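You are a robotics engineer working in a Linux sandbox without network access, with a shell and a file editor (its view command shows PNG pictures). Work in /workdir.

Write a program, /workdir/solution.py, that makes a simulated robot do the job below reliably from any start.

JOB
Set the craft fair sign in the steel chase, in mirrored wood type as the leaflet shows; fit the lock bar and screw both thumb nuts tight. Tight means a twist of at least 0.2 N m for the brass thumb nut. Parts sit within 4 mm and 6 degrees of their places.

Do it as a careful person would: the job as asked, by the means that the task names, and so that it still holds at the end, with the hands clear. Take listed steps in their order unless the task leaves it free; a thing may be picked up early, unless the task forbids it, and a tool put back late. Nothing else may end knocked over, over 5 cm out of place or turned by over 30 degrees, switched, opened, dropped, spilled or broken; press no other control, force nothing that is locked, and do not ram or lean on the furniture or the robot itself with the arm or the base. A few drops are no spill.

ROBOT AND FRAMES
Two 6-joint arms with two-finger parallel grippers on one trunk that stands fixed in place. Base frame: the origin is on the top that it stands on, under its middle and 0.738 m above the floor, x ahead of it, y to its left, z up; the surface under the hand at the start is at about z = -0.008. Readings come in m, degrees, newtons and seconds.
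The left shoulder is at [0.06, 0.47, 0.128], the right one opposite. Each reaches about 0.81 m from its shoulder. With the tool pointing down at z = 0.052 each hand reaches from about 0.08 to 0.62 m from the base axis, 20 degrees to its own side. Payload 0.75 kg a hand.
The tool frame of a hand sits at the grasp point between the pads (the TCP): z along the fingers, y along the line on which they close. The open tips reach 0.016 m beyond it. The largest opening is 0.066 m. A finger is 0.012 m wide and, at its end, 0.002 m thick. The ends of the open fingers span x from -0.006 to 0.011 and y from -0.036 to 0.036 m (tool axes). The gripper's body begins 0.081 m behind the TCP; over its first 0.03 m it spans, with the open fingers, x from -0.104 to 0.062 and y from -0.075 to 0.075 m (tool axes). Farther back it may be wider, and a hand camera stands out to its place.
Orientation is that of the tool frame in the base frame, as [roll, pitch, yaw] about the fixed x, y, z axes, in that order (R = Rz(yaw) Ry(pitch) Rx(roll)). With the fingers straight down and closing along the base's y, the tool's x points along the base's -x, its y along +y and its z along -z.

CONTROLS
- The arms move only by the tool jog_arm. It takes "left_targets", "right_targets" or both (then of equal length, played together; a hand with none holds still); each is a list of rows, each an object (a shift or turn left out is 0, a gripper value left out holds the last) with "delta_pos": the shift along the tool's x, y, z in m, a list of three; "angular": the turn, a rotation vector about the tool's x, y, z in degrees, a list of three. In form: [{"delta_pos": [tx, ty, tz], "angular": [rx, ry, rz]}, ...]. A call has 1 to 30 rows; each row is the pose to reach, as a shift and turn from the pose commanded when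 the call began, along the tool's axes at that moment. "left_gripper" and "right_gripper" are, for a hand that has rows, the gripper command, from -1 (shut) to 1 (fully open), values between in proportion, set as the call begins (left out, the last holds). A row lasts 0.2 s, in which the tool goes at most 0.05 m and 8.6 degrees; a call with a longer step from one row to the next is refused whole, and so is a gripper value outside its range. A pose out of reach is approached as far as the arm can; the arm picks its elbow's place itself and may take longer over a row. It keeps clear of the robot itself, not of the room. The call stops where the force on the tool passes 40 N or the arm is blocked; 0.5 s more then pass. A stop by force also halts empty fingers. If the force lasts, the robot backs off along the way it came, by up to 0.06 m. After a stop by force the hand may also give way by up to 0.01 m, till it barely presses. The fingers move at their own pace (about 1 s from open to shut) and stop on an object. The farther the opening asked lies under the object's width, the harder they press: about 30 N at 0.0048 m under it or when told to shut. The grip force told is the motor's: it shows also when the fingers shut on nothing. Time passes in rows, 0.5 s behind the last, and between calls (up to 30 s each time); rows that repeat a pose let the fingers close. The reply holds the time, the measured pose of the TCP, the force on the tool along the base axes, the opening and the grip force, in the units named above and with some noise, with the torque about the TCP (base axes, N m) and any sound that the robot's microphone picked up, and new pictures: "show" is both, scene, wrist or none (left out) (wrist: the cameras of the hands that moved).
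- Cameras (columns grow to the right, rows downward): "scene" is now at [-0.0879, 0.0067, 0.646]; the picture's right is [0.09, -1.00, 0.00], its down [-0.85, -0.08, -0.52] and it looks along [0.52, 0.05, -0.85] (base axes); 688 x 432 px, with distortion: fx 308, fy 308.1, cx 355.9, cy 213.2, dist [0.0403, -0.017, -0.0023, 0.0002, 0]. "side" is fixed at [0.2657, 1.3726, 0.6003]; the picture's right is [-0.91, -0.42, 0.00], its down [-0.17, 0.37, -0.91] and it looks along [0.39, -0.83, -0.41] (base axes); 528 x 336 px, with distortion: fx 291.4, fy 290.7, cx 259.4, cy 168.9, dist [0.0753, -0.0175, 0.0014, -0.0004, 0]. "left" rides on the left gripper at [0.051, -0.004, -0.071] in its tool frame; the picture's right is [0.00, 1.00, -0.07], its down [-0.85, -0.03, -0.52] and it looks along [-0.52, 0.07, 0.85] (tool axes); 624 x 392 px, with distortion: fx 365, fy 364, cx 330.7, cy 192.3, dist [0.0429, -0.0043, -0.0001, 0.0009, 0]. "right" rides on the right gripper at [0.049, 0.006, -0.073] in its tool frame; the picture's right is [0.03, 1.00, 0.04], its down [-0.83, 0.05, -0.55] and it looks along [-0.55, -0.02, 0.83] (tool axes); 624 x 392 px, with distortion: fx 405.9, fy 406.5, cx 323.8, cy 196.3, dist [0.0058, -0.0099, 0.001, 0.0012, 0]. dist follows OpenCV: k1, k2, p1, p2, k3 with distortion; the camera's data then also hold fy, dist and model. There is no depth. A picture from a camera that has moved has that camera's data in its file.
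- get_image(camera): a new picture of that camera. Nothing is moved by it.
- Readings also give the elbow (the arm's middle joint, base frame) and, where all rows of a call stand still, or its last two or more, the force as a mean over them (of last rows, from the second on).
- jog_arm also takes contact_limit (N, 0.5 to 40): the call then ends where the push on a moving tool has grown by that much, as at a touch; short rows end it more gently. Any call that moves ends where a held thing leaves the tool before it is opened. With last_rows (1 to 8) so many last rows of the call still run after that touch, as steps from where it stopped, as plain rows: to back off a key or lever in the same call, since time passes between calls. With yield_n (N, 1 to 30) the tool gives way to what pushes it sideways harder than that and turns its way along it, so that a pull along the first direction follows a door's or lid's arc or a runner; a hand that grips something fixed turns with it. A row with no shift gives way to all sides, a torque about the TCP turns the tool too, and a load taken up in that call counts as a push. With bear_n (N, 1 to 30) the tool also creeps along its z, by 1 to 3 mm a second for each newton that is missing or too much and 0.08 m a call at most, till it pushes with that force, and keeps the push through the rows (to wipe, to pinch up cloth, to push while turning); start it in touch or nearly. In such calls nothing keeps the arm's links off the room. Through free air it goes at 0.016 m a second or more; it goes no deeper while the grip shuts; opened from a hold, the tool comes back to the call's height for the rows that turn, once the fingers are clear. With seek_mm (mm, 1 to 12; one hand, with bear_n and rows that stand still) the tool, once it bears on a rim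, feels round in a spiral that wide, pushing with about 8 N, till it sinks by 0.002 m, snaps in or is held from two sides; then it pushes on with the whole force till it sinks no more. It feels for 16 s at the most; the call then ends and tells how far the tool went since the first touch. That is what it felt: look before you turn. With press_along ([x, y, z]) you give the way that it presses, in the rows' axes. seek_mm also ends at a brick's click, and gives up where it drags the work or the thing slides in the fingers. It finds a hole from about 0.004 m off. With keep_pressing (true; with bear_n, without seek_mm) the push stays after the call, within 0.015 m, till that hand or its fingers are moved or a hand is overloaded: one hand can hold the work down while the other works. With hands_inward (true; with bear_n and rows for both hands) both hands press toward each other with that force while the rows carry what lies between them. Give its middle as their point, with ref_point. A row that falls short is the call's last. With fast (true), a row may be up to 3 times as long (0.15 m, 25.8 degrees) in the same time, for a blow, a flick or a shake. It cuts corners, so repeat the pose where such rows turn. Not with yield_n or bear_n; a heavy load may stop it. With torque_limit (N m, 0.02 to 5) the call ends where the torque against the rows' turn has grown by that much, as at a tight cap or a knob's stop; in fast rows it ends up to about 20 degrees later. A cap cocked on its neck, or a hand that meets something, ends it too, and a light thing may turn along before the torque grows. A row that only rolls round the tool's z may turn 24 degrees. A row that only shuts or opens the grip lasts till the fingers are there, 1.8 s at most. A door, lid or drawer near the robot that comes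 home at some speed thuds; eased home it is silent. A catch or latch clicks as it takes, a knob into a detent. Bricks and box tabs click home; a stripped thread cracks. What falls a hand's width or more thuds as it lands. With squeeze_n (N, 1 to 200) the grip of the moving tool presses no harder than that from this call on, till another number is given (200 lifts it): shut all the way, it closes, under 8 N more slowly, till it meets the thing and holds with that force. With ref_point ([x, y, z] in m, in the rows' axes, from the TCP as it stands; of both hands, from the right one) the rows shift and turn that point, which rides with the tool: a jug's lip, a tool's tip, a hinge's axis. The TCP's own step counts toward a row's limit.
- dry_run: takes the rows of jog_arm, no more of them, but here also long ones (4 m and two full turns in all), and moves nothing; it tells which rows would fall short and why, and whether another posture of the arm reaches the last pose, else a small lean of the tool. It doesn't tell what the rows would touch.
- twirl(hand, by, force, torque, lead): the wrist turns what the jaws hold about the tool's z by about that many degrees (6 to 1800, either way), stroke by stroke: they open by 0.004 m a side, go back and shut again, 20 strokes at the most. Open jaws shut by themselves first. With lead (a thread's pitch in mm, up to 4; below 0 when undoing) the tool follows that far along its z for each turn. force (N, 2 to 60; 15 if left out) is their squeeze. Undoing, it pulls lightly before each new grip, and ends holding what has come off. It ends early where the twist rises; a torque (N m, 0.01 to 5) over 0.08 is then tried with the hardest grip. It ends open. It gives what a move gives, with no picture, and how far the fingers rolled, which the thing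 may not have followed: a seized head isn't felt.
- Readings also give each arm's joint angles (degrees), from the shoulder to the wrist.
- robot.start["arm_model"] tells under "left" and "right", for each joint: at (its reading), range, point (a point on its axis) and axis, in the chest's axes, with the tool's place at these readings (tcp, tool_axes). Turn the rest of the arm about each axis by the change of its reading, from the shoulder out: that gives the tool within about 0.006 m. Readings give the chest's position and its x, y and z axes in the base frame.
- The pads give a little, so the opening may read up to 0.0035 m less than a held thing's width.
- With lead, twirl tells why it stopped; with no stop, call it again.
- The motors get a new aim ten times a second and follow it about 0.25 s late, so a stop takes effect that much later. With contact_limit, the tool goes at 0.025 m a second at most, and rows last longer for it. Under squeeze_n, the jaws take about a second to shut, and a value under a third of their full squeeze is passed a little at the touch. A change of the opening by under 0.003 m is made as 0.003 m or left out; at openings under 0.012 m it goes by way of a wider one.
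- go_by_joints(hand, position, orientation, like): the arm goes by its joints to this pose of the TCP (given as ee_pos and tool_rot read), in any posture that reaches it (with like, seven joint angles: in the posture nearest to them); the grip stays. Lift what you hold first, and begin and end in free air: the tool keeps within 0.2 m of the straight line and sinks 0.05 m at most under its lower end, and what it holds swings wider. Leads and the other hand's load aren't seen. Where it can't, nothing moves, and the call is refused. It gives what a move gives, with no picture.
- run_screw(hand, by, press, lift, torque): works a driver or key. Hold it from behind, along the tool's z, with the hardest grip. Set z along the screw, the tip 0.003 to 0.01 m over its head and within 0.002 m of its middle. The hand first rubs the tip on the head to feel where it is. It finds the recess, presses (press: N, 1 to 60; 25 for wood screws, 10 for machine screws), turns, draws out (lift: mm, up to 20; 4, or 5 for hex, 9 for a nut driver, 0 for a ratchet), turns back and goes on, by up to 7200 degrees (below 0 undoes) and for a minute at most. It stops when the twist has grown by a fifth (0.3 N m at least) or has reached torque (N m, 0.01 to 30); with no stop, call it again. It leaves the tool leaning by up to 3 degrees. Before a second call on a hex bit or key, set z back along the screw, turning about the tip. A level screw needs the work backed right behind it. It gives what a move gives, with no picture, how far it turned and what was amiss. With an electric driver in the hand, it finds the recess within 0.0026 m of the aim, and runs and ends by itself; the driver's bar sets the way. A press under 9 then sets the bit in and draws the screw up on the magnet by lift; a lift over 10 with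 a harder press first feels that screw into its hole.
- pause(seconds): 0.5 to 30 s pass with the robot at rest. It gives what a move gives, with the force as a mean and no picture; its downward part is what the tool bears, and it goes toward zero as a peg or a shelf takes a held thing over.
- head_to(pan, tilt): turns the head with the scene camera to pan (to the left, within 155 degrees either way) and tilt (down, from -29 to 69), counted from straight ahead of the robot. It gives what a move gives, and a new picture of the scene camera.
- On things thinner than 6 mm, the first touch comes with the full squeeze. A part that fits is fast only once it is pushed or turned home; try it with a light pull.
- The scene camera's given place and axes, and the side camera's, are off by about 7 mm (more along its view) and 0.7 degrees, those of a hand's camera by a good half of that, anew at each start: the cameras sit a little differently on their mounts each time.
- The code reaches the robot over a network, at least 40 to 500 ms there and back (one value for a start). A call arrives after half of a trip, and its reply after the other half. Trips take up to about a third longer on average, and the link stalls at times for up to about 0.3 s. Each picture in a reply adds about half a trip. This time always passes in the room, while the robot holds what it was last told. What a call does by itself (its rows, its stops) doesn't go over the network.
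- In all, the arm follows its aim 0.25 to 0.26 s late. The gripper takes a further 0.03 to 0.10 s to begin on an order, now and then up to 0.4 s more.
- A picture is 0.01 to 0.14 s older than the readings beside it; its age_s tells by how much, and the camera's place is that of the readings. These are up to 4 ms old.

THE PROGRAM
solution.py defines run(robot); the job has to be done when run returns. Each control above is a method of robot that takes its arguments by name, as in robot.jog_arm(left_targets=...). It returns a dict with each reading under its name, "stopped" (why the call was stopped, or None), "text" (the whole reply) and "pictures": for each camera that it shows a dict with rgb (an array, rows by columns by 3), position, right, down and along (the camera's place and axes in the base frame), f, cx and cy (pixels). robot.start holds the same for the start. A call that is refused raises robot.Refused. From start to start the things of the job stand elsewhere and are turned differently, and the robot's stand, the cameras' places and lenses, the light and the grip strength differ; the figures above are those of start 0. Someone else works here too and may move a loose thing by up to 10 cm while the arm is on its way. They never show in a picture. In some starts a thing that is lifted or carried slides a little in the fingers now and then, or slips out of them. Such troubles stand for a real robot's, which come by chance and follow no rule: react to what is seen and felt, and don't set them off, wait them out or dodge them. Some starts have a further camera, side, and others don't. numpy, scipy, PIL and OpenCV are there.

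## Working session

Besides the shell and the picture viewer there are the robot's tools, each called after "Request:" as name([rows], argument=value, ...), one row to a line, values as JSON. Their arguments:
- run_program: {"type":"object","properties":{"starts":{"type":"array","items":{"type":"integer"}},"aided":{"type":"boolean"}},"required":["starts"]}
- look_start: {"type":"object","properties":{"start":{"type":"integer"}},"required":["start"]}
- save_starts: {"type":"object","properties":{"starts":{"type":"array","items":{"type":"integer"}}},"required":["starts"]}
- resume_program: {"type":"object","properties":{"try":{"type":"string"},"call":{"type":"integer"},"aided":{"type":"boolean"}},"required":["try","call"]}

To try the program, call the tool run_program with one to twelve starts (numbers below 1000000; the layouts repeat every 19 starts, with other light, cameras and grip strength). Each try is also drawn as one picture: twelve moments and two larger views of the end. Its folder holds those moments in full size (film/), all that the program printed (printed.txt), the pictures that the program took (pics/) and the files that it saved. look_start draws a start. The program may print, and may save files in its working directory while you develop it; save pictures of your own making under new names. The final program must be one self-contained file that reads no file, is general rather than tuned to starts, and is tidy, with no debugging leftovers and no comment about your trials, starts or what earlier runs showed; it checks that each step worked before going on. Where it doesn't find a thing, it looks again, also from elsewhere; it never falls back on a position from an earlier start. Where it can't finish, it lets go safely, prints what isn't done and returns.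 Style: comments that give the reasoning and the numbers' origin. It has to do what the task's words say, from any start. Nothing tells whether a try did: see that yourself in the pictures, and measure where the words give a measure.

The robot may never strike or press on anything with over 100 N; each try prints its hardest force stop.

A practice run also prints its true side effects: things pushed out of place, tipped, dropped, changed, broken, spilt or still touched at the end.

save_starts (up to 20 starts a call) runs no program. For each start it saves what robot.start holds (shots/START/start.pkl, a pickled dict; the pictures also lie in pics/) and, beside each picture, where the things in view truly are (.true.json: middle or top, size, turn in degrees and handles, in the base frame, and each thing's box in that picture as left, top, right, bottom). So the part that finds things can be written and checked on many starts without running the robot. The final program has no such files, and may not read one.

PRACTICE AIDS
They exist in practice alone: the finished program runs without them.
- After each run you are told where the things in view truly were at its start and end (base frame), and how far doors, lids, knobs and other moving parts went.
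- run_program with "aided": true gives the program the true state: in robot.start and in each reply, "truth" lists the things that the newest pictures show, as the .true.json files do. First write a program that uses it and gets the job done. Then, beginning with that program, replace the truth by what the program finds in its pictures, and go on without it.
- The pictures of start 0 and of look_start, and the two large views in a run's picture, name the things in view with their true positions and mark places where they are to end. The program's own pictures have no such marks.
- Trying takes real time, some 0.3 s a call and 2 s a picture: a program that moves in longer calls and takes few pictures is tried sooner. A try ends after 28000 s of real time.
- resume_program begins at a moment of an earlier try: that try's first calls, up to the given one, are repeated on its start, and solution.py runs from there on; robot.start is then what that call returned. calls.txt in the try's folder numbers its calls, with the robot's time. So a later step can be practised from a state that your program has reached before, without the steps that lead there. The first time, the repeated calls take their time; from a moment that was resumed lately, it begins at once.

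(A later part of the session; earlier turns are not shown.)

```bash
cd /workdir && cat src/72_handle.py
```

```text
# ------------------------------------------------------------------------------------------------
# Taking parts and putting them down
# ------------------------------------------------------------------------------------------------

# Tilted by more than this, the gripper's body would come down to the bench.
MOST_TILT = 38
# These get the hand past a neighbour or a joint's limit where it needn't turn a part over.
SMALL_TILTS = (0, 10, -10, 20, -20)


@dataclass(eq=False)
class Move:
    """A way to take a part: the tool's pose and the part's width there, and the part's pose to be.

    If that is in the chase, the chase is given too.
    """

    arm: Arm
    part: Part
    tool: np.ndarray
    width: float
    target: np.ndarray = None
    chase: Part = None

    def __post_init__(self):
        # The part's pose in the tool frame: as planned at first, later as seen.
        self.grip = inverse(self.tool) @ self.part.pose
        self.seat = self.chase and inverse(self.chase.pose) @ self.target
        self.opening = self.width + 12

    def there(self, offset=0):
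        """The tool's pose that holds the part at its target, or shifted from it."""
        return moved(self.target, offset) @ inverse(self.grip)

    @property
    def error(self):
        """How far the held part is from its target."""
        return gap(self.target, self.arm.pose @ self.grip)[:3]

    @property
    def holds(self):
        # The pads give by up to 3.5 mm.
        return -4.5 < self.arm.opening - self.width < 1.5

    def possible(self, bench, tool, ignore=()):
        poses = tool, above(tool), backed_off(tool)
        return all(bench.reachable(self.arm, pose, self.opening, [self.part, *ignore], 0.5) for pose in poses)

    def viewpoint(self, bench):
        """The pose for a close look. Some cameras sit so that the hand has to keep back to have all in view."""
        tool = backed_off(self.tool)
        _, down, along = carry(inverse(tool @ self.arm.locator.mount) @ self.tool, FINGERTIP)
        # The pictures end at 0.47 or more above their middle, and a block takes up 0.15 of that.
        back = tool @ shift(max(0, -0.3 * along - down), 0, 0)
        return back if bench.reachable(self.arm, back, self.opening) else tool

    @property
    def cost(self):
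        """Tilt is bad, and so are joints near their limits and, a little, a long way to the part."""
        joints = [self.arm.rough_joints(tool) for tool in (self.tool, self.there())]
        cramped = max(0, 12 - min(map(joint_room, joints)))
        return angle(self.tool[:3, 2], -Z) + cramped + abs(joints[0] - self.arm.joints).max() / 60


def above(tool, least=42):
    """Lifted to where a held part passes 10 mm or more over the type and the studs."""
    return moved(tool, max(least, 76 - tool[2, 3]) * Z)


def backed_off(tool):
    """As high as above, but drawn back along the fingers, so that the camera still sees their place."""
    return tool @ shift(0, 0, (above(tool)[2, 3] - tool[2, 3]) / tool[2, 2])


def tool_at(point, closing, tilt):
    """The tool with its fingertips at a point, as steep as the closing line allows, then tilted."""
    forward = unit(closing * closing[2] - Z)
    return frame(np.c_[np.cross(closing, forward), closing, forward], point) @ turn(Y, tilt) @ shift(*-FINGERTIP)


def resting(part, axes, spot):
    """The part with these axes on the bench, its middle over a spot."""
    posed = replace(part, pose=frame(axes, 0))
    return replace(part, pose=frame(axes, spot - (*posed.middle[:2], posed.body()[:, 2].min())))


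def toppled(part):
    """The part as it will lie on the board when it is let go."""
    axes = part.pose[:3, :3].T
    up = axes[2] if part.lean < part.shape.rights_itself else max((*axes, *-axes), key=lambda axis: axis[2])
    return resting(part, aligned(part.pose, up, Z)[:3, :3], part.middle * (1, 1, 0))


def free_spots(bench, part):
    spots = lattice(np.r_[30 - BOARD, 0], np.r_[BOARD - 30, 0], 15)
    return spots[np.min([other.distance(spots + 5 * Z) for other in bench.parts if other is not part], axis=0) > 40]


def lies_free(bench, part):
    body = part.body(20)
    return (abs(body[:, :2]) < BOARD).all() and all(other.distance(body).min() > 15 for other in bench.parts)


def rightings(bench, arms, part):
    """Ways to take a part, the easiest first, each with the axes at which to let go of it.

    A part that lies face down gets as far as its side. One on its side may first have to be carried
    as it lies to where a hand has room to tilt.
    """
    ways = []
    tilts = np.linspace(-MOST_TILT, MOST_TILT, 7)
    # The fingertips reach just past the part's middle, but in the chase they stay above the rail.
    depth = -3 if bench.chase.distance(part.middle) < 15 else 2
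    for arm, (line, width), flip, tilt in itertools.product(arms, part.shape.grips, (1, -1), tilts):
        closing = flip * part.pose[:3, :3] @ line
        if abs(closing[2]) > 0.75:
            continue
        move = Move(arm, part, tool_at(part.middle, closing, tilt) @ shift(0, 0, depth), part.scale * width)
        if part.lean > 60:
            ways.append((1000 + abs(tilt), move, part.pose[:3, :3]))
        back, across = -move.tool[:3, 2], np.cross(closing, part.pose[:3, 2])
        for up in (across, -across) if part.lean > 120 else (part.pose[:3, 2],):
            short = max(0, angle(back, up) - MOST_TILT - 0.5)
            if short < part.shape.rights_itself:
                up = spin(unit(np.cross(up, back)) * short * DEGREE) @ up
                cost = max(angle(back, Z), angle(back, up)) + 2 * short + replace(move, target=part.pose).cost / 2
                ways.append((cost, move, aligned(part.pose, up, Z)[:3, :3]))
    ways.sort(key=lambda way: way[0])
    return ((move, axes) for _, move, axes in ways if move.possible(bench, move.tool))


def can_be_righted(bench, arms, part):
    """Whether a hand could turn a part toward face up, even if it settles 10 mm or 15 degrees off."""
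    errors = np.diag([10, 10, 0, 0, 0, 15 * DEGREE])[[0, 1, 5]]
    for error in (*errors, *-errors):
        _, axes = next(rightings(bench, arms, replace(part, pose=nudge(part.pose, error))), (None, part.pose))
        if angle(axes[:3, 2], Z) > part.lean - 30:
            return False
    return True


def staging_move(shop, part, goal, onward):
    """A way to put a part down face up on a free spot, from where onward has a move for it.

    That rights a part that leans or lies on its side, and hands one over to the other arm. What
    can't be got face up in one move is put where the next move can turn it further.
    """
    bench, spots = shop.bench, free_spots(shop.bench, part)
    fetcher = min(shop.arms, key=lambda arm: arm.stretch(goal))
    rest = copy.copy(bench)
    rest.strike(part)
    for move, axes in rightings(bench, shop.arms, part):
        # A good spot is near the way, and from 250 to 510 mm before the shoulders of both arms.
        costs = norm(spots - goal, axis=1) + 1.2 * norm(spots - part.middle, axis=1)
        costs += sum(np.maximum(abs(arm.stretch(spots) - 380) - 130, 0) ** 2 / 8 for arm in (move.arm, fetcher))
        for yaw, spot in itertools.product(sorted(range(-180, 180, 30), key=abs), spots[np.argsort(costs)[:48:3]]):
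            lain = resting(part, spin(Z * yaw * DEGREE) @ axes, spot)
            move.target = lain.pose
            if not lies_free(rest, lain) or not move.possible(rest, move.there()):
                continue
            if can_be_righted(rest, shop.arms, toppled(lain)) if lain.lean > 60 else onward(rest, toppled(lain)):
                return move
    raise Stuck(f"no hand can take the {part.shape.name} where it lies")


def look_closer(shop, part):
    """From afar, how a small part leans or lies can't be told for sure. Gives it as seen from close by."""
    if part.lean < 8 or part.shape is BAR:
        return part
    views = shop.look_round(part)
    shop.bench.strike(part)
    shop.bench.note_small_parts(views, shop.base)
    return next((other for other in shop.bench.of(part.shape) if norm(other.middle - part.middle) < 20), None)


def approach(shop, part, plan):
    """Brings a hand over a part and gives the move planned from a close look; None if it is gone."""
    move = plan()
    for attempt in range(4):
        arm, before = move.arm, copy.copy(part)
        note('move', part.shape.name, part.middle.round(), round(part.lean), arm.name, bool(move.chase), move.target[:3, 3].round(), 'tilt', round(angle(move.tool[:3, 2], -Z)), round(angle(move.there()[:3, 2], -Z)))  #DEV
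        shop.travel(arm, move.viewpoint(shop.bench), FULL_OPENING)
        view = arm.look()
        if shop.bench.chase.distance(part.middle) < 20:
            shop.bench.recheck_chase(view)
        if not shop.bench.recheck(part, view):
            note('  GONE')  #DEV
            shop.bench.misses.append(move.tool)
            return None
        if attempt and max(apart(before.pose, part.pose)) < 3:
            # Of two ways that are about as good, each may seem the better one from the other's place.
            move.tool = moved(move.tool, (part.middle - before.middle) * (1, 1, 0))
            return move
        move = plan()
        if move.arm is arm and max(apart(arm.pose, move.viewpoint(shop.bench))) < 16:
            return move
    return None


def take(shop, *moves):
    """Grips a part with one hand or both; False, with the hands lifted again, if that fails."""
    rig, arms = shop.rig, [move.arm for move in moves]
    rig.grip(arms, moves[0].opening)
    down = rig.glide({move.arm: [move.tool @ shift(0, 0, -18), move.tool] for move in moves})
    note('  down', *[six(gap(m.tool, m.arm.pose))[:3] for m in moves])  #DEV
    # A hand that stays some mm short has come down on something.
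    if down and all(gap(move.tool, move.arm.pose)[2] < 4 for move in moves):
        rig.settle({move.arm: move.tool for move in moves}, 1.2, under=4)
        rig.grip(arms, 0)
        note('  shut', *[f'{m.arm.opening - m.width:.1f} {six(gap(m.tool, m.arm.pose))[:3]} {rig.reply[m.arm.name + "_grasp_force"]}' for m in moves])  #DEV
        if all(move.holds for move in moves):
            shop.held = moves
            return True
    note('  MISSED')  #DEV
    shop.bench.misses += [move.tool for move in moves]
    let_go(shop, *moves)
    return False


def let_go(shop, *moves):
    shop.held = ()
    shop.rig.grip([move.arm for move in moves], max(move.opening for move in moves))
    shop.rig.glide({move.arm: [backed_off(move.arm.pose)] for move in moves}, 8)


def check_grip(shop, move):
    """Measures the part in the fingers, and the chase in the same picture; False if it isn't held."""
    if not move.holds:
        note('  SLIPPED OUT', move.arm.opening)  #DEV
        return False
    if move.part.shape is BAR:
        # Held by its middle it shows just two edges, which don't tell how far away it is.
        return True
    view = move.arm.look()
    held = seen_again(replace(move.part, pose=move.arm.pose @ move.grip), view)
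    note('  held', held and six(gap(move.grip, inverse(move.arm.pose) @ held.pose)), held and held.support)  #DEV
    if not held:
        # To put it on a free spot, the planned grip is good enough.
        return not move.chase
    move.part.pose, move.grip = held.pose, inverse(move.arm.pose) @ held.pose
    if move.chase:
        shop.bench.recheck_chase(view, move.part)
        move.target = move.chase.pose @ move.seat
    return True


def bring(shop, move):
    """Carries the gripped part to above its target; False if it got out of hand on the way."""
    shop.bench.strike(move.part)
    lifted = move.arm.glide(above(move.tool), pace=8) and move.holds
    return lifted and shop.travel(move.arm, above(move.there())) and check_grip(shop, move)


def slip_on(shop, moves, rise, depth):
    """Lowers each hand's hole by depth over its stud, whose top is rise above the move's target.

    The studs' chamfer takes up 1 mm. Under pressure the soft joints would jump by more than that,
    so a part that lands on a stud's top is lifted again for a new aim.
    """
    rig = shop.rig
    for attempt in range(12):
        rig.glide({move.arm: [move.there((rise + 3.5) * Z)] for move in moves}, 4)
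        if not all(check_grip(shop, move) for move in moves):
            return False
        # From the fourth try on the aim spirals outward, in case the pictures mislead.
        aside = 0.4 * np.sqrt(max(0, attempt - 2)) * turn(Z, 137 * attempt)[:3, 0]
        rig.settle({move.arm: move.there(aside + (rise + 2) * Z) for move in moves}, 0.45)
        note('  over stud', *[m.error - rise * Z for m in moves])  #DEV
        rig.glide({move.arm: [moved(move.arm.pose, aside + (rise - depth) * Z - move.error)] for move in moves}, 2)
        note('  on stud', *[m.error - rise * Z for m in moves])  #DEV
        # A part that was pushed up in the fingers would pass for one that sank.
        if not all(check_grip(shop, move) for move in moves if move.error[2] < rise - 2.3):
            return False
        moves = [move for move in moves if move.error[2] > rise - 2.3 or norm(move.error[:2]) > 3]
        if not moves:
            return True
    return False


def release(shop, move):
    """Lets go of a part at its target and looks where it has come to lie; gives the picture.

    The bar and a block whose sign wasn't read take more than one picture, so they are sought anew.
    """
    let_go(shop, move)
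    part, view = move.part, move.arm.look()
    part.pose = move.target
    if move.chase:
        shop.bench.recheck_chase(view, part)
    else:
        part.pose = toppled(part).pose
    if not part.unread and part.shape is not BAR:
        shop.bench.recheck(part, view)
    note('  placed', part in shop.bench.parts, six(gap(move.target, part.pose)))  #DEV
    return view


def stage(shop, move):
    if take(shop, move) and bring(shop, move):
        # A leaning part has to touch the board, or it slides off the lower finger and tips the wrong way.
        move.arm.glide(move.there(-2 * Z), pace=4)
        release(shop, move)


def fetch(shop, part, goal, direct):
    """Grips a part for the move that direct gives for it, and gives that move.

    If there is none, the part is put down where there will be one, and None is given.
    """
    move = approach(shop, part, lambda: direct(shop.bench, part) or staging_move(shop, part, goal, direct))
    if move and not move.chase:
        stage(shop, move)
    return move if move and move.chase and take(shop, move) else None


def set_down_poses(bench, move):
    """The tool's poses that hold a part, turned as it is, just over a free spot; the nearest first."""
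    spots, hand = free_spots(bench, move.part), move.arm.pose
    for height, spot in itertools.product((2, 6, 12), spots[np.argsort(norm(spots - hand[:3, 3], axis=1))[:120]]):
        lain = resting(move.part, (hand @ move.grip)[:3, :3], spot + height * Z)
        if lies_free(bench, lain) and move.possible(bench, lain.pose @ inverse(move.grip)):
            yield lain.pose @ inverse(move.grip)


def put_away(shop):
    """Frees the hands after a move that failed. What is still in them is let go just over the bench."""
    moves, bench = shop.held, shop.bench
    if not moves:
        return
    note('  PUT AWAY', [m.arm.opening for m in moves])  #DEV
    for move in moves:
        bench.strike(move.part)
    if moves[0].part.shape is NUT and norm(moves[0].error) < 3:
        # Its thread may have taken, and would lift the chase.
        let_go(shop, *moves)
        return
    shop.rig.glide({move.arm: [above(move.arm.pose, 0)] for move in moves})
    if all(move.arm.opening < 6 for move in moves):
        shop.held = ()
        return
    if len(moves) == 2:
        shop.rig.glide({move.arm: [above(move.tool), moved(move.tool, 2 * Z)] for move in moves})
    else:
        tool = next(set_down_poses(bench, moves[0]), moves[0].tool)
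        shop.travel(moves[0].arm, above(tool))
        moves[0].arm.glide(tool, pace=4)
    let_go(shop, *moves)
```

```bash
cd /workdir && cat src/85_nuts.py src/90_run.py src/70_shop.py
```

```text
# ------------------------------------------------------------------------------------------------
# Screwing on the thumb nuts
# ------------------------------------------------------------------------------------------------

# The fingertips are this high up the nut, which is knurled from 4 mm up.
NUT_GRIP = 5
# The nut drops this far over the stud before its thread takes. From there it has some seven turns
# to go, of a mm each.
THREAD_START = 4.2
# In fingers that slip round the nut, the opening rises and falls by a mm every so many degrees.
RIDGE = 30
# Degrees of a stroke that runs the nut down (the hand rolls from -175 to 175) and of a tightening pull.
STROKE, PULL = 300, 45
# The twist is read from the wrist's motor, with some 0.05 N m of friction and 0.03 of noise in it.
# So for the 0.2 N m asked for, a nut is turned to this reading if the fingers hold that much.
FIRM = 0.42


def nut_tool(nut, yaw):
    """The tool on a nut. The nut has to be on the tool's axis, about which it will turn."""
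    return shift(*nut.pose[:3, 3]) @ shift(0, 0, NUT_GRIP + TIP) @ turn(Z, yaw) @ TOOL_DOWN


def nut_move(bench, arms, nut, side):
    """The best way to take a nut straight onto a stud, if there is one."""
    if nut.lean > 8:
        return None
    # Over the stud the camera is to be on the inner side, from where it sees the end of the chase.
    inward = -side * bench.chase.pose[:3, 1]
    upright, moves = aligned(nut.pose, nut.pose[:3, 2], Z)[:3, :3], []
    for arm, yaw in itertools.product(arms, range(0, 360, 20)):
        axes = spin(Z * (np.arctan2(inward[1], inward[0]) + (180 - yaw) * DEGREE)) @ upright
        target = frame(axes, bench.stud_top(side) - THREAD_START * Z)
        moves.append(Move(arm, nut, nut_tool(nut, yaw), nut.scale * NUT_WIDTH, target, bench.chase))
    moves.sort(key=lambda move: move.cost)
    return next((move for move in moves
                 if move.possible(bench, move.tool) and move.possible(bench, move.there())), None)


def put_nut_on(shop, side):
    """Takes the next step toward having a nut on a stud."""
    bench, top = shop.bench, shop.bench.stud_top(side)

    def loose(_views=()):
        return [nut for nut in bench.of(NUT) if not bench.sits_on(nut, -side)]

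    if not shop.search(loose, shop.last_spot):
        raise Stuck("a thumb nut was not found")
    if bench.nut_on(side):
        return
    nearer = min(loose(), key=lambda nut: norm(nut.middle - top) - norm(nut.middle - bench.stud_top(-side)))
    nut = look_closer(shop, nearer)
    move = nut and fetch(shop, nut, top, lambda on, part: nut_move(on, shop.arms, part, side))
    if move and bring(shop, move) and slip_on(shop, [move], THREAD_START, THREAD_START):
        release(shop, move)


def roll(arm, degrees, step, **options):
    """Rolls the hand by up to step degrees a row; False if it is stopped."""
    count = int(abs(degrees) / step) + 1
    return arm.rig.jog({arm: [arm.command @ turn(Z, degrees * (row + 1) / count) for row in range(count)]}, **options)


def pull_tight(move):
    """Turns the gripped nut about its own axis till it is firm or the fingers slip, by PULL at most.

    Slipping pads ride up on the knurl's ridges, which parts the fingers, and then roll off the nut.
    They hold best just before that, and a fifth more if the turn is slow. Gives the greatest twist
    that was read and the degrees turned.
    """
    arm = move.arm
    # Half of the arm's sag bears on the nut with some 6 N, so that the chase doesn't turn along.
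    arm.rig.jog({arm: [nudge(arm.command, gap(arm.command, arm.reading) / 2)]})
    axis = shift(*carry(inverse(move.tool), move.part.middle))
    start, narrowest, most = (arm.pose @ axis)[:2, 3], arm.opening, 0
    for degrees in range(3, PULL + 1, 3):
        turned = arm.rig.jog({arm: [arm.command @ axis @ turn(Z, row / 10) @ inverse(axis) for row in range(1, 31)]})
        most, narrowest = max(most, arm.rig.reply[f"{arm.name}_moment"][2]), min(narrowest, arm.opening)
        note('  twist', arm.rig.reply[f"{arm.name}_moment"][2], 'lag', 0.152 * abs(arm.linkage.joints(arm.command)[5] - arm.joints[5]), (arm.pose @ axis)[:2, 3] - start, arm.opening)  #DEV
        slips = arm.opening > narrowest + 0.45 or norm((arm.pose @ axis)[:2, 3] - start) > 2
        if not turned or most >= FIRM or slips:
            break
    return most, degrees


def pulled_tight(twists):
    """Whether pulls with these twists will do. Each draws the nut some 3 degrees on, so a weak grip makes more."""
    enough = (1, FIRM), (4, 0.38), (6, 0.33), (8, 0.28)
    return any(len(twists) >= pulls and max(twists) >= twist for pulls, twist in enough)


def screw_down(shop, side, twists):
    """Runs the nut on a stud down, stroke by stroke, and tightens it. Each pull adds to the twists."""
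    rig, bench, nut = shop.rig, shop.bench, shop.bench.nut_on(side)
    arm = min(shop.arms, key=lambda arm: arm.stretch(nut.middle))
    wound_back = STROKE / 2 + arm.linkage.sense * arm.joints_for(nut_tool(nut, 0))[5]
    move = Move(arm, nut, nut_tool(nut, wound_back), nut.scale * NUT_WIDTH)
    shop.travel(arm, above(move.tool), move.opening)

    def nut_seen():
        view = arm.look()
        bench.recheck_chase(view)
        return bench.recheck(nut, view) and bench.sits_on(nut, side)

    if not nut_seen():
        return
    arm.glide(nut_tool(nut, wound_back), pace=4)
    bears, ahead = False, 0
    for _ in range(20):
        before = copy.copy(nut)
        if not nut_seen():
            # From so close too little of the chase shows. The next look from above decides.
            bench.note(before)
            break
        height = nut.pose[2, 3] - bench.scale * (PLATE_TOP + BAR_TOP)
        note('  nut', nut.pose[:2, 3] - bench.stud_top(side)[:2], height, nut.lean, [t['yaw'] for t in rig.reply.get('truth', []) if 'nut' in t['name']])  #DEV
        bears = bears and height < 2.5
        # The middle of the pads, which hold best there, is not on the axis of the hand.
        move.tool = nut_tool(nut, wound_back - ahead) @ shift(-PAD_MIDDLE, 0, 0) if bears else nut_tool(nut, wound_back)
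        rig.settle({arm: move.tool}, 0.8, 2, 3)
        rig.grip([arm], 0)
        if not move.holds:
            break
        if bears:
            twist, degrees = pull_tight(move)
            twists.append(twist)
            if pulled_tight(twists):
                break
            # A nut that turned along lightly needs more strokes. Else the next pull starts half a
            # ridge before the place where the pads slipped.
            bears, ahead = twist > 0.2 or degrees < PULL, (ahead + degrees - RIDGE / 2) % RIDGE
        else:
            # A light push makes the thread take.
            arm.follow([arm.joints_for(moved(arm.pose, -1.5 * Z))])
            bears = not roll(arm, STROKE, 10.1, torque_limit=0.12)
            note('  stroke', arm.joints[5], rig.reply[f"{arm.name}_moment"][2], rig.reply[f"{arm.name}_ft_force"], six(gap(move.tool, arm.pose))[:3])  #DEV
        rig.grip([arm], move.opening)
        # The push and the thread take the fingertips down to where they could swing into the bar.
        if (sunk := gap(arm.pose, move.tool)[2]) > 1.5:
            arm.follow([arm.joints_for(moved(arm.pose, sunk * Z))])
        if not roll(arm, -STROKE / 2 - arm.linkage.sense * arm.joints[5], 23):
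            break
    let_go(shop, move)


def screw_nut(shop, side):
    """Gets a nut onto a stud and tight; False if it won't."""
    twists = []
    for _ in range(12):
        if shop.bench.nut_on(side):
            screw_down(shop, side, twists)
            # The twist may have turned the chase.
            inspect_line(shop)
            if pulled_tight(twists) or len(twists) > 10:
                break
        else:
            put_nut_on(shop, side)
            if shop.held:
                put_away(shop)
                inspect_line(shop)
    return pulled_tight(twists)
# ------------------------------------------------------------------------------------------------
# The job
# ------------------------------------------------------------------------------------------------


def lock_up(shop, tight):
    """Does all that is still to be done, in the leaflet's order. Tight lists the finished studs."""
    for attempt in itertools.count():
        if bar_fitted(shop.bench):
            break
        if attempt == 7:
            raise Stuck("the lock bar would not go on the studs")
        # A bar that didn't go on may have pushed the type, so that is looked over before each try.
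        set_line(shop)
        fit_bar(shop)
        put_away(shop)
    for side in (1, -1):
        if side not in tight and screw_nut(shop, side):
            tight.append(side)
    if len(tight) < 2:
        raise Stuck("a thumb nut would not go on tight")
    if not all(shop.bench.line):
        raise Stuck("a block is not seen in its place behind the lock bar")


def work(shop, tight):
    """What seems impossible may be down to a mistaken look, so it gets two fresh starts."""
    for fresh_starts in (2, 1, 0):
        try:
            shop.survey()
            return lock_up(shop, tight)
        except Stuck as trouble:
            note('STUCK', trouble)  #DEV
            if not fresh_starts:
                raise trouble
            put_away(shop)


def run(robot):
    shop, tight = Shop(robot), []
    try:
        work(shop, tight)
        print("The sign is set, the lock bar is on and both thumb nuts are tight.")
    except (Stuck, robot.Refused) as trouble:
        bench = shop.bench
        placed, bar = (sum(map(bool, bench.line)), bar_fitted(bench)) if bench.of(CHASE) else (0, False)
        print(f"Not done: {trouble}. {len(LINE) - placed} of {len(LINE)} blocks are not set, "
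              f"the lock bar is {'on' if bar else 'not on'}, and {2 - len(tight)} of 2 thumb nuts are not tight.")
    with contextlib.suppress(robot.Refused):
        put_away(shop)
        for arm in shop.arms:
            shop.park(arm)
# ------------------------------------------------------------------------------------------------
# Getting about and looking
# ------------------------------------------------------------------------------------------------

# The first looks, in the base frame: a picture from OVERVIEW mm covers about this spacing.
OVERVIEW = 280
SURVEY = {"left": (540, 380, 220, 60), "right": (-110, -280)}
SURVEY_AHEAD = (150, 275, 400)
# The ray, in the camera's axes, on which a thing is well clear of the fingers and the picture's rim.
AIM = unit(np.array([0, -0.24, 1]))


class Shop:
    """The robot at the bench."""

    def __init__(self, robot):
        self.rig, self.bench = Rig(robot), Bench()
        self.arms = self.rig.arms
        self.parked = set()
        # The moves whose part is in the fingers.
        self.held = ()

    @staticmethod
    def parking(arm):
        """In the base frame: high before its own shoulder, out of the other arm's reach."""
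        return shift(300, 420 * arm.side, 250) @ TOOL_DOWN

    @property
    def base(self):
        return self.arms[0].locator.base

    @property
    def last_spot(self):
        """Where the hand that is at work is."""
        return min((arm.pose[:3, 3] for arm in self.arms), key=lambda spot: spot[2])

    def park(self, arm):
        if arm not in self.parked:
            self.move(arm, arm.locator.base @ self.parking(arm))
            self.parked.add(arm)

    def move(self, arm, tool, opening=None):
        """Takes a hand through free air, by the flattest path that has room."""
        arm.regain_command()
        goal, choices = arm.joints_for(tool), []
        for bulge in ((0, 0), (0, 25), (50, 25), (0, 60), (100, 60)):
            path = arm.swing(goal, *bulge)
            poses = (arm.locator.true_pose(arm.linkage.tool(joints)) for joints in path)
            rooms = [self.bench.room(arm, pose, arm.opening) for pose in poses]
            choices.append((min(rooms), path))
            if min(rooms) > min(22, rooms[0] - 2, rooms[-1] - 2):
                break
        self.parked.discard(arm)
        return arm.follow(max(choices, key=lambda choice: choice[0])[1], opening=opening)

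    def travel(self, arm, tool, opening=None):
        """Like move, with the other arm out of the way."""
        for other in self.arms:
            if other is not arm:
                self.park(other)
        return self.move(arm, tool, opening)

    def look_at(self, point, distance=OVERVIEW, arms=None, toward_eye=Z):
        """Brings a camera to where it sees a point from about a direction; gives the arm, if any can."""
        choices = []
        for arm, yaw, pitch in itertools.product(arms or self.arms, range(0, 360, 15), range(-30, 31, 10)):
            tool = turn(Z, yaw) @ TOOL_DOWN @ turn(Y, pitch)
            tool[:3, 3] = point - carry(tool @ arm.locator.mount, distance * AIM)
            joints, camera = arm.rough_joints(tool), tool @ arm.locator.mount
            if joint_room(joints) > 0:
                # Off the wanted direction is bad, and so is a long way or a view off the grid.
                beyond = camera[:3, 3] + camera[:3, 2] * camera[2, 3] / max(0.1, -camera[2, 2])
                cost = max(10, angle(camera[:3, 3] - point, toward_eye)) + abs(joints - arm.joints).max() / 25
                cost += np.maximum(abs(beyond[:2]) - BOARD + 60, 0).sum() / 8 + 6 * (arm in self.parked)
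                choices.append((cost + 5 * abs(np.sin(yaw * DEGREE)), arm, tool))
        for _, arm, tool in sorted(choices, key=lambda choice: choice[0]):
            if self.bench.room(arm, tool, FULL_OPENING) > 20:
                self.travel(arm, tool, FULL_OPENING)
                return arm
        return None

    def look_round(self, part):
        """Pictures of a part from close by: from behind its face, from the side and from before it."""
        before = unit(part.pose[:3, 2] * (1, 1, 0) + 0.01 * X)
        sides = -before, np.cross(Z, before), before
        arms = (self.look_at(part.middle, 200, toward_eye=Z + 0.6 * side) for side in sides)
        return [arm.look() for arm in arms if arm]

    def overview(self, arm):
        """Pictures of an arm's side of the bench. The first ones also calibrate its camera."""
        places = [(x, y, 10) for column, y in enumerate(SURVEY[arm.name]) for x in SURVEY_AHEAD[::(-1) ** column]]
        for aside in (0, 70, -70):
            views = [arm.picture() for place in carry(arm.locator.base, places)
                     if self.look_at(place + aside * Y, arms=[arm])]
            if arm.locator.calibrate(views):
                return views
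        raise Stuck("the work board was not found")

    def survey(self):
        """Parks the hands, looks over the bench and finds the chase and all else that shows."""
        for arm in 2 * self.arms:
            if not arm.in_step:
                arm.command = self.parking(arm)
                arm.regain_command()
                self.parked.add(arm)
        for arm in self.arms:
            if arm.locator.mount is None:
                arm.locator.mount = arm.picture().camera
        views = [view for arm in self.arms for view in self.overview(arm)]
        bench = self.bench
        chase = self.search(find_chase, np.zeros(3), views)
        if not chase:
            raise Stuck("the chase was not found")
        # If the chase has been moved, what was in it has gone along.
        inside = bench.move_chase(chase.pose) if bench.of(CHASE) else [chase]
        bench.parts, bench.misses = list(inside), []
        if not bench.of(BAR):
            bench.parts += filter(None, [find_bar(views, chase.scale)])
        bench.note_small_parts(views, self.base)
        self.search(lambda _: len(bench.blocks) >= len(LINE), np.zeros(3), views)
        note('survey', bench.scale, ''.join(b.shape.sign for b in bench.blocks), len(bench.of(NUT)), len(bench.of(BAR)))  #DEV

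    def search(self, find, around, views=()):
        """Looks at ever more of the bench, outward from a spot, till find gives something for the views."""
        views = list(views)
        cells = BENCH.reshape(-1, 3)
        unseen = (surroundings(cells + 20 * Z, self.base) > 5) & (abs(cells[:, :2]) < BOARD + 100).all(axis=1)
        unseen = unseen.reshape(ON_BOARD.shape)
        fresh = views
        while True:
            for view in fresh:
                unseen &= cv2.erode(from_above(view, view.free, 15)[1].astype(np.uint8), disc(25)) == 0
            found = find(views)
            if found or not unseen.any():
                return found
            spots = BENCH[unseen]
            nearest = spots[norm(spots - around, axis=1).argmin()]
            unseen &= norm(BENCH - nearest, axis=2) > 40
            arm = self.look_at(spots[norm(spots - nearest, axis=1) < 70].mean(axis=0) + 15 * Z)
            fresh = [arm.look()] if arm else []
            views = views + fresh
            note('search', nearest)  #DEV
            if fresh and self.bench.of(CHASE):
                self.bench.note_small_parts(views[-6:], self.base)
```

```bash
cd /workdir && awk '{ if ($1+0>=380) print }' runs/049_start190003/notes.txt | cut -c1-200 | grep -v twist | head -150; cat runs/049_start190003/printed.txt | cut -c1-300 | tail -20
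```

```text
380   home [-0.66  0.52  0.94] [-2.2, -2.7, 6.6]
383   chase [-0.02 -0.05 -0.04] 0.87 151
383   placed True [-0.37 -0.53 -0.    0.    0.    0.19]
383   off 8 [-0.26 -0.08  0.    0.17] [-0.31 -0.22  0.    0.01] [-0.29 -0.48 -0.    0.22]
383 move letter C [ -18. -350.   11.] 0 right True [ -40. -108.    9.] tilt 0 0
387   down [-0.03 -0.13  0.06]
388   shut -1.2 [ 0.09 -0.75 -1.05] 33.0
391   held [-0.43 -0.1  -0.32 -0.1  -0.87  0.1 ] 0.78
391   chase [-0.01  0.15  0.03] 0.79 131
394   low [-3.16 -0.21  2.53]
395   home [-0.66  0.64  0.17] [1.7, 6.3, 10.6]
398   chase [-0.03  0.   -0.05] 0.78 141
398   placed True [-0.44 -0.45 -0.    0.   -0.   -0.94]
398   off 9 [-0.47  0.    0.    0.14] [-0.29 -0.23  0.    0.14] [-0.32 -0.45 -0.    0.92]
405   whole chase [0.13 0.08 0.03] 0.89
405 inspected [-0.49 -0.05  0.    0.03] [-0.44 -0.17  0.    0.18] [-0.51 -0.34  0.    0.07] [-0.53 -0.28  0.    0.08] [-0.56 -0.35 -0.    0.05] [-0.5  -0.45  0.    0.2 ] [-0.53 -0.48  0.    0.13] [-0.
411   end [-0.1   0.75 -1.17 -0.01 -0.25  0.08] 0.99
412   end [-0.01 -0.33 -0.29  0.03  0.01  0.12] 0.97
414   down [1.47 0.01 0.5 ] [ 0.11 -0.49 -0.  ]
416   shut -0.5 [-0.69  0.78  0.64] 32.6 -0.5 [ 0.1  -0.49  0.  ] 33.0
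418   held [ 0.75  0.02  1.74  0.    1.16 -0.14] 0.90
418   chase [-0.23 -0.01  0.02] 0.98 25
419   held [-0.08  0.04  0.9  -0.22  0.5   0.12] 0.93
419   chase [-0.08  0.21  0.01] 0.99 27
421   held [ 1.05  0.12 -1.17 -0.31  1.18  0.29] 0.91
421   chase [ 0.15 -0.19 -0.01] 0.97 22
422   held [ 0.24  0.03 -0.22 -0.11  0.51  0.11] 0.94
422   chase [-0.08  0.2   0.01] 0.99 23
427   over stud [-1.31 -0.16  2.38] [-0.9  -0.35  2.79]
428   on stud [-0.08  0.31 -3.89] [ 0.31  0.16 -4.33]
429   held [ 0.87 -0.02 -0.88 -0.03  2.12  0.58] 0.89
429   chase [ 0.2  -0.05 -0.  ] 0.96 21
430   held [ 0.1   0.01 -0.12  0.13 -0.28  0.06] 0.97
430   chase [-0.09 -0.   -0.01] 0.95 22
431   down [-0.12 -0.94  8.71] [-0.31 -0.1   7.81]
437   bar colour -1.27 -0.04 1.00
441   bar felt -3 0.61 [ 0.37 -0.28]
448   bar colour -1.26 -0.00 1.00
453   bar felt -3 0.79 [0.36 0.13]
463 move thumb nut [-112.  255.    8.] 180 left False [-85. 216.  18.] tilt 38 39
465 move thumb nut [-110.  259.    9.] 178 left False [-77. 243.  18.] tilt 38 38
469   down [-0.35 -0.24  0.61]
470   shut -1.6 [-0.24 -0.03  0.4 ] 33.2
473   held [ 0.27 -0.1  -0.72 -0.56 -0.59 -0.48] 0.62
477   placed False [ -0.28   0.31  -6.76 -23.89 -21.05   0.  ]
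477 move thumb nut [116.  75.   8.] 0 left True [-68. 163.  27.] tilt 0 0
481   down [ 0.35 -0.77  0.91]
482   shut -0.5 [ 0.75 -0.88  0.11] 32.9
486   held [-0.78  0.06  0.1  -0.3  -0.22 -0.  ] 0.85
486   chase [ 0.07 -0.15  0.01] 0.86 48
488   held [-0.12  0.07  0.09 -0.26 -0.16 -0.  ] 0.87
488   chase [-0.02  0.02  0.02] 0.77 36
492   over stud [-0.28 -0.34  2.55]
493   on stud [ 0.55 -0.3  -3.81]
494   held [-0.13 -0.03  0.11  0.07 -0.23  0.  ] 0.88
494   chase [0.12 0.   0.03] 0.79 32
497   chase [-0.05 -0.04  0.02] 0.89 36
497   placed True [-0.02 -0.17 -0.9   0.33 -0.05 89.93]
499   chase [ 0.01  0.11 -0.03] 0.95 27
501   chase [ 0.02 -0.   -0.  ] 0.88 28
501   nut [ 0.01 -0.04] 5.59 0.09 [139.0, -35.0]
504   stroke -150.24 -0.05 [-0.1, -1.7, 7.2] [ 0.5  -0.41 -0.36]
507   chase [-0.04  0.   -0.03] 0.84 34
507   nut [ 0.02 -0.1 ] 4.96 0.27 [-157.0, -35.0]
510   stroke -149.29 0.05 [-2.8, 1.0, 8.3] [-0.5  -0.11 -0.78]
513   chase [-0.   -0.01 -0.02] 0.78 30
513   nut [-0.03 -0.09] 4.12 0.21 [-95.0, -35.0]
518   stroke -150.99 -0.04 [-1.0, -0.4, 9.0] [ 0.05 -0.12 -0.97]
521   chase [-0.03  0.03 -0.01] 0.92 27
521   nut [ 0.01 -0.14] 3.38 0.31 [-35.0, -35.0]
524   stroke -149.77 0.09 [-1.5, 1.5, 6.6] [-0.34 -0.18 -1.01]
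527   chase [ 0.01  0.01 -0.02] 0.88 30
527   nut [-0.02 -0.12] 2.55 0.23 [26.0, -35.0]
532   stroke -150.14 0.11 [-1.5, 2.4, 7.1] [ 0.55 -0.56 -1.82]
536   chase [ 0.02 -0.01 -0.  ] 0.82 30
536   nut [-0.03 -0.14] 1.79 0.22 [88.0, -35.0]
542   stroke -150.41 0.02 [-1.1, 1.0, 7.1] [-0.14 -0.33 -0.36]
545   chase [-0.06  0.   -0.01] 0.86 30
545   nut [ 0.01 -0.12] 0.97 0.23 [149.0, -35.0]
548   > jog_arm stopped in row 6 (left hand): the torque grew by the amount asked; the commanded pose is now the measured one
548   stroke 108.83 -0.17 [-2.7, 2.2, 0.2] [ 0.03 -0.2  -0.31]
551   chase [ 0.04 -0.02 -0.01] 0.77 30
551   nut [-0.   -0.11] 0.92 0.20 [106.0, -35.0]
572   whole chase [ 0.09 -0.11 -0.  ] 0.85
572 inspected [-0.51 -0.08  0.    0.05] [-0.49 -0.17  0.    0.11] [-0.5  -0.37  0.    0.06] [-0.66 -0.3   0.    0.01] [-0.71 -0.35 -0.    0.06] [-0.64 -0.45  0.    0.2 ] [-0.55 -0.35  0.    0.25] [-0.
574 search [-34. -82.   0.]
576 search [ -80. -104.    0.]
578 search [-82. -18.   0.]
580 search [   4. -154.    0.]
582 search [ -48. -168.    0.]
584 search [-152.  -58.    0.]
586 search [-154. -132.    0.]
591 search [  94. -140.    0.]
595 search [-150.   12.    0.]
599 search [  52. -232.    0.]
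602 search [-234.  -80.    0.]
605 search [ 26. 110.   0.]
607 search [-108.  116.    0.]
607 move thumb nut [-69. 162.  38.] 5 left True [ -68. -163.   27.] tilt 0 5
609   chase [-0.32  0.29 -0.06] 0.94 56
611   down [ 0.68 -0.53  0.03]
612   shut -0.5 [ 0.77  0.49 -0.28] 33.0
614   > jog_arm stopped in row 11 (left hand): the held thing left the tool; the commanded pose is now the measured one
614   PUT AWAY [0.0]
622   whole chase [4.91 1.72 0.58] 0.29
622 STUCK the chase is not where it was seen
663 survey 1.00 RIAF*TFARC 2 1
671 move thumb nut [-84. 240.  11.] 90 left False [-141.  -58.    3.] tilt 38 38
675   down [-0.55 -1.07  0.03]
678   shut -0.5 [ 0.15  0.05 -0.17] 32.4
682   held [ 0.76 -0.01 -0.85 -0.09  0.63 -0.12] 0.95
686   placed True [  0.74   1.3   -2.94  -8.57 -12.43   0.  ]
686 move thumb nut [-141.  -57.    8.] 0 right True [ -57. -244.   27.] tilt 0 0
692   down [ 1.   -0.28  0.23]
693   shut -1.2 [ 0.79 -1.27 -0.06] 33.2
696   held [ 0.51 -0.1   1.62  0.43  1.85  0.  ] 0.97
696   chase [-0.16 -0.11  0.  ] 0.84 67
698   held [ 0.43  0.16 -0.5  -0.55  0.52  0.02] 0.96
698   chase [-0.   0.1 -0. ] 0.82 53
703   over stud [0.24 0.65 1.51]
704   on stud [-0.19 -0.38 -4.11]
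705   held [ 0.02  0.08  0.02 -0.31  0.16  0.01] 0.96
705   chase [-0.07  0.01 -0.01] 0.73 49
708   chase [ 0.04 -0.07  0.01] 0.86 57
708   placed True [  0.16   0.07  -0.35   0.01   0.52 147.99]
712   chase [-0.   -0.05  0.  ] 0.90 13
714   chase [0.   0.07 0.03] 0.74 14
714   nut [-0.1  -0.12] 5.52 0.55 [100.0, 14.0]
717   stroke 149.46 0.02 [1.7, 1.5, 3.0] [ 0.17  1.27 -0.88]
720   chase [-0.   -0.07  0.02] 0.80 14
720   nut [-0.11 -0.03] 4.82 0.51 [100.0, 82.0]
728   stroke 149.86 0.09 [0.1, -0.4, 7.4] [ 0.03 -1.06 -1.49]
731   chase [0.   0.01 0.02] 0.86 14
731   nut [-0.14 -0.04] 4.04 0.57 [100.0, 145.0]
735   stroke 148.92 0.01 [-1.5, -1.6, 5.3] [ 0.02  0.51 -1.34]
739   chase [0.   0.04 0.01] 0.85 14
739   nut [-0.15 -0.03] 3.29 0.67 [100.0, -154.0]
744   stroke 148.99 0.03 [-1.2, -1.1, 4.2] [ 0.06  0.15 -1.28]
748   chase [-0.01 -0.18  0.02] 0.87 14
748   nut [-0.15  0.07] 2.52 0.57 [100.0, -95.0]
755   stroke 149.96 -0.01 [0.0, -1.3, 4.9] [-0.    0.23 -2.89]
759   chase [0.01 0.11 0.01] 0.88 14
759   nut [-0.15  0.04] 1.77 0.64 [100.0, -26.0]
763   stroke 149.36 0.01 [-0.9, -2.8, 3.8] [ 0.32  0.27 -0.2 ]
766   chase [0.   0.02 0.01] 0.82 14
766   nut [-0.14 -0.02] 1.03 0.64 [100.0, 35.0]
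769   > jog_arm stopped in row 6 (right hand): the torque grew by the amount asked; the commanded pose is now the measured one
769   stroke -105.82 -0.14 [2.1, 2.2, 1.2] [-0.23 -0.26  0.52]
772   chase [-0.01 -0.18  0.02] 0.75 14
772   nut [-0.17  0.1 ] 0.84 0.60 [100.0, -11.0]
The sign is set, the lock bar is on and both thumb nuts are tight.
```

```bash
cd /workdir && cat src/65_bench.py
```

```text
# ------------------------------------------------------------------------------------------------
# What lies where, and where there is room for a hand
# ------------------------------------------------------------------------------------------------


@functools.cache
def hand_points(opening):
    """Points on a hand in its tool frame, and the distance that each should keep from things."""
    fingers = []
    for depth in (0, 4, 8, 14, 22, 32, 45, 60):
        back, out = depth * INNER_EDGE, depth * OUTER_EDGE
        finger = lattice((PAD_X[0] + back[0], opening / 2, TIP - depth),
                         (PAD_X[1] + out[0], opening / 2 + TIP_THICKNESS + out[1], TIP - depth), 4 + depth / 5)
        fingers += [finger, finger * (1, -1, 1)]
    # The gripper's body as the robot's description gives it, the camera and the wrist.
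    bulk = [lattice((-104, -75, -111), (62, 75, -81), 30), lattice((35, -22, -80), (68, 22, -64), 22),
            lattice((-35, -35, -230), (35, 35, -140), 45)]
    points = np.vstack(fingers + bulk)
    return points, np.clip(0.08 * (TIP - points[:, 2]), 0, 8)


def surroundings(points, base):
    """How far points are from all that isn't a part, given the pose of the robot's base frame."""
    far = 2000
    robot = carry(inverse(base), points)
    pole = norm(robot[:, :2], axis=1)
    mirrored = np.c_[robot[:, 0] - 60, abs(robot[:, 1]) - 470, robot[:, 2]]
    waist = norm(mirrored[:, :2], axis=1)
    return np.min([
        points[:, 2] - TABLE,
        box_distance(points, np.r_[-BOARD, -far], np.r_[BOARD, 0]),
        # The leaflet stands 15 mm or more behind the board and leans back by 33 degrees.
        np.maximum(0.85 * (BOARD[0] + 15 - points[:, 0]) + 0.52 * (points[:, 2] - TABLE), abs(points[:, 1]) - 300),
        # Other people's things, up to 100 mm high, may lie beyond the board's right end.
        np.maximum(0.8 * (points[:, 1] + BOARD[1] + 50) + 0.6 * (points[:, 2] - TABLE), points[:, 2] - 90),
        # The head's pole and its foot; each arm's plate, foot and shoulder. These are as large as
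        # dry_run shows that the robot keeps clear of them.
        pole - 40, np.maximum(pole - 62, robot[:, 2] - 70),
        box_distance(mirrored, np.array([-far, -106, -far]), np.array([112, 106, 6])),
        np.maximum(waist - 113, robot[:, 2] - 88), np.maximum(waist - 55, robot[:, 2] - 200)], axis=0)


def slot(index):
    """A block's place in the chase's frame, with the line packed against its first end."""
    along = SLOT_END - sum(BLOCK_WIDTHS[sign] for sign in LINE[:index]) - BLOCK_WIDTHS[LINE[index]] / 2
    return np.array([RAIL_FACE - BLOCK_LENGTH / 2, along, PLATE_TOP])


class Bench:
    """The parts where they were last seen."""

    def __init__(self):
        self.parts = []
        # The tool's poses for which a close look, a grip or a way down has failed.
        self.misses = []

    def of(self, *shapes):
        return [part for part in self.parts if part.shape in shapes]

    @property
    def blocks(self):
        return self.of(*BLOCKS.values())

    @property
    def chase(self):
        return self.of(CHASE)[0]

    @property
    def scale(self):
        return self.chase.scale

    def in_chase(self, nominal):
        """The pose at a place of the chase, with the chase's axes."""
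        return frame(self.chase.pose[:3, :3], self.chase.point(nominal))

    def place(self, index):
        """The pose of a block in the line: its top points to the rail."""
        return self.in_chase(slot(index)) @ turn(Z, -90)

    def off_place(self, block, index):
        """How far a block is from a place in the line: mm along the chase's axes, and degrees."""
        place = self.place(index)
        degrees = min(apart(place @ turn(Z, way), block.pose)[1] for way in block.shape.ways)
        return np.r_[gap(place, block.pose)[:3] @ self.chase.pose[:3, :3], degrees]

    def block_in(self, index):
        """The block that stands in a place of the line, if the right one does, near enough to be pushed home."""
        blocks = self.of(BLOCKS[LINE[index]])
        return next((block for block in blocks if (abs(self.off_place(block, index)) < (6, 6, 2, 10)).all()), None)

    @property
    def line(self):
        return [self.block_in(index) for index in range(len(LINE))]

    def stud_top(self, side):
        return self.chase.point((STUD_X, side * STUD_Y, STUD_TOP))

    def sits_on(self, nut, side):
        offset = nut.pose[:3, 3] - self.stud_top(side)
        return nut.shape is NUT and norm(offset[:2]) < 4 and offset[2] < -1.5

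    def nut_on(self, side):
        return next((part for part in self.parts if self.sits_on(part, side)), None)

    def distance(self, points, base, ignore=()):
        near = [part for part in self.parts if part not in ignore and part.distance(points[0]) < 220]
        return np.min([surroundings(points, base), *(part.distance(points) for part in near)], axis=0)

    def room(self, arm, tool, opening, ignore=()):
        """How many mm a hand has to spare at a pose."""
        points, margins = hand_points(round(opening))
        return (self.distance(carry(tool, points), arm.locator.base, ignore) - margins).min()

    def reachable(self, arm, tool, opening, ignore=(), room=0):
        """Whether a hand can get to a pose. Where it has failed twice, something unseen is in the way."""
        return (joint_room(arm.rough_joints(tool)) > 0 and self.room(arm, tool, opening, ignore) > room
                and sum(max(apart(tool, missed)) < 6 for missed in self.misses) < 2)

    def note(self, part):
        """Takes a part in, in place of what was thought to lie on its spot."""
        self.parts = [other for other in self.parts if other.shape is CHASE or part.distance(other.middle) > 0] + [part]

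    def strike(self, part):
        self.parts = [other for other in self.parts if other is not part]

    def note_in_line(self, index, views):
        """Takes in the right block as standing in its place of the line, if a picture shows that."""
        guess = self.block_in(index) or Part(BLOCKS[LINE[index]], self.place(index), self.scale)
        for view in sorted(views, key=lambda view: norm(view.eye - guess.middle)):
            if found := readings(guess, [view]) and seen_in_line(guess, view):
                self.note(replace(found, packed=False))
                return True
        return False

    def note_small_parts(self, views, base):
        """Takes in the blocks and nuts that pictures show, and strikes blocks that they show to be gone.

        What has been fitted is known from closer looks, so it is left as it is.
        """
        for index, block in enumerate(self.line):
            if not block:
                self.note_in_line(index, views)
        fitted = list(filter(None, [*self.line, self.nut_on(1), self.nut_on(-1)]))
        for block in self.blocks:
            scores = readings(block, views)
            if block not in fitted and scores and scores[-1] < 0.4:
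                self.strike(block)
        for part in find_nuts(views, self.scale) + find_blocks(views, self.scale):
            if surroundings(part.middle[None], base) > 0 and all(other.distance(part.middle) > 0 for other in fitted):
                self.note(part)
        # Shade on yellow wood can pass for a nut on its rim. There are but two, so the likeliest are kept.
        for nut in sorted(self.of(NUT), key=lambda nut: (abs(nut.lean - 90) > 82, nut.support))[:-2]:
            self.strike(nut)

        def vacant(spot):
            return self.distance(np.array([spot + 15 * Z]), base) > 4

        for sign, shape in BLOCKS.items():
            if len(views) > 1 and len(self.of(shape)) < LINE.count(sign):
                self.parts += filter(None, [find_unread(views, shape, self.scale, vacant)])

    def recheck(self, part, view):
        """Measures a part anew in a close picture. If it isn't where it was, it is struck."""
        found = None
        if isinstance(part.shape, Block) and part.lean < 8 and self.chase.distance(part.pose[:3, 3]) < 3:
            found = seen_in_line(part, view)
        for side in (1, -1):
            if self.sits_on(part, side):
                found = seen_on_stud(part, self.stud_top(side), view)
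        if not found:
            reach = norm(part.middle - view.eye)
            view = without(view, [block for block in self.blocks if norm(block.middle - view.eye) < reach], 0)
            # A nut looks much the same either way up.
            lies = [part.pose, part.pose @ shift(0, 0, part.scale * NUT_TOP) @ turn(X, 180)][:1 + (part.shape is NUT)]
            found = best(filter(None, (seen_again(replace(part, pose=lie), view) for lie in lies)))
            found = found and levelled(found, view)
        self.strike(part)
        if found:
            part.pose = found.pose
            self.note(part)
        return bool(found)

    def move_chase(self, pose):
        """Gives the chase a new pose. What stands in it goes along; all these parts are returned."""
        change = pose @ inverse(self.chase.pose)
        inside = [part for part in self.parts if self.chase.distance(part.pose[:3, 3]) < 3]
        for part in inside:
            part.pose = change @ part.pose
        return inside

    def fit_chase(self, views, *limits, held=()):
        others = [part for part in (*self.parts, *held) if part is not self.chase]
        views = [without(view, others, 2) for view in views]
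        return fit(self.chase, views, *limits), sum(len(self.chase.outline(view)[0]) for view in views)

    def recheck_chase(self, view, *held):
        """Measures the chase anew in a close picture. Its edges may be faint, so only a small shift is believed."""
        found, points = self.fit_chase([view], (1.5, 1.5, 0, 0, 0, 0.2, 0), held=held)
        note('  chase', six(gap(self.chase.pose, found.pose))[[0, 1, 5]], found.support, points)  #DEV
        if found.support > 0.6:
            self.move_chase(found.pose)
        elif found.support < 0.25 and points > 50:
            raise Stuck("the chase is not where it was seen")

    def refind_chase(self, views):
        """Measures the chase anew in pictures of its whole length, as it may have been pushed."""
        found = best(self.fit_chase(views, LYING, reaches)[0] for reaches in ((3, 2, 1, 0.7), (10, 7, 4, 2, 1, 0.7)))
        note('  whole chase', six(gap(self.chase.pose, found.pose))[[0, 1, 5]], found.support)  #DEV
        if found.support < 0.4:
            raise Stuck("the chase is not where it was seen")
        self.move_chase(found.pose)


def without(view, parts, margin):
    """The view with some parts, and a margin in mm round them, taken out of its free area."""
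    view = copy.copy(view)
    view.free = view.free.copy()
    for part in parts:
        low, high = part.shape.boxes[0]
        points = part.point(lattice(low - margin, high + margin, 40))
        points = points[(points - view.eye) @ view.camera[:3, 2] > 20]
        if len(points):
            cv2.fillConvexPoly(view.free, cv2.convexHull(view.project(points).astype(np.int32)), 0)
    return view
```

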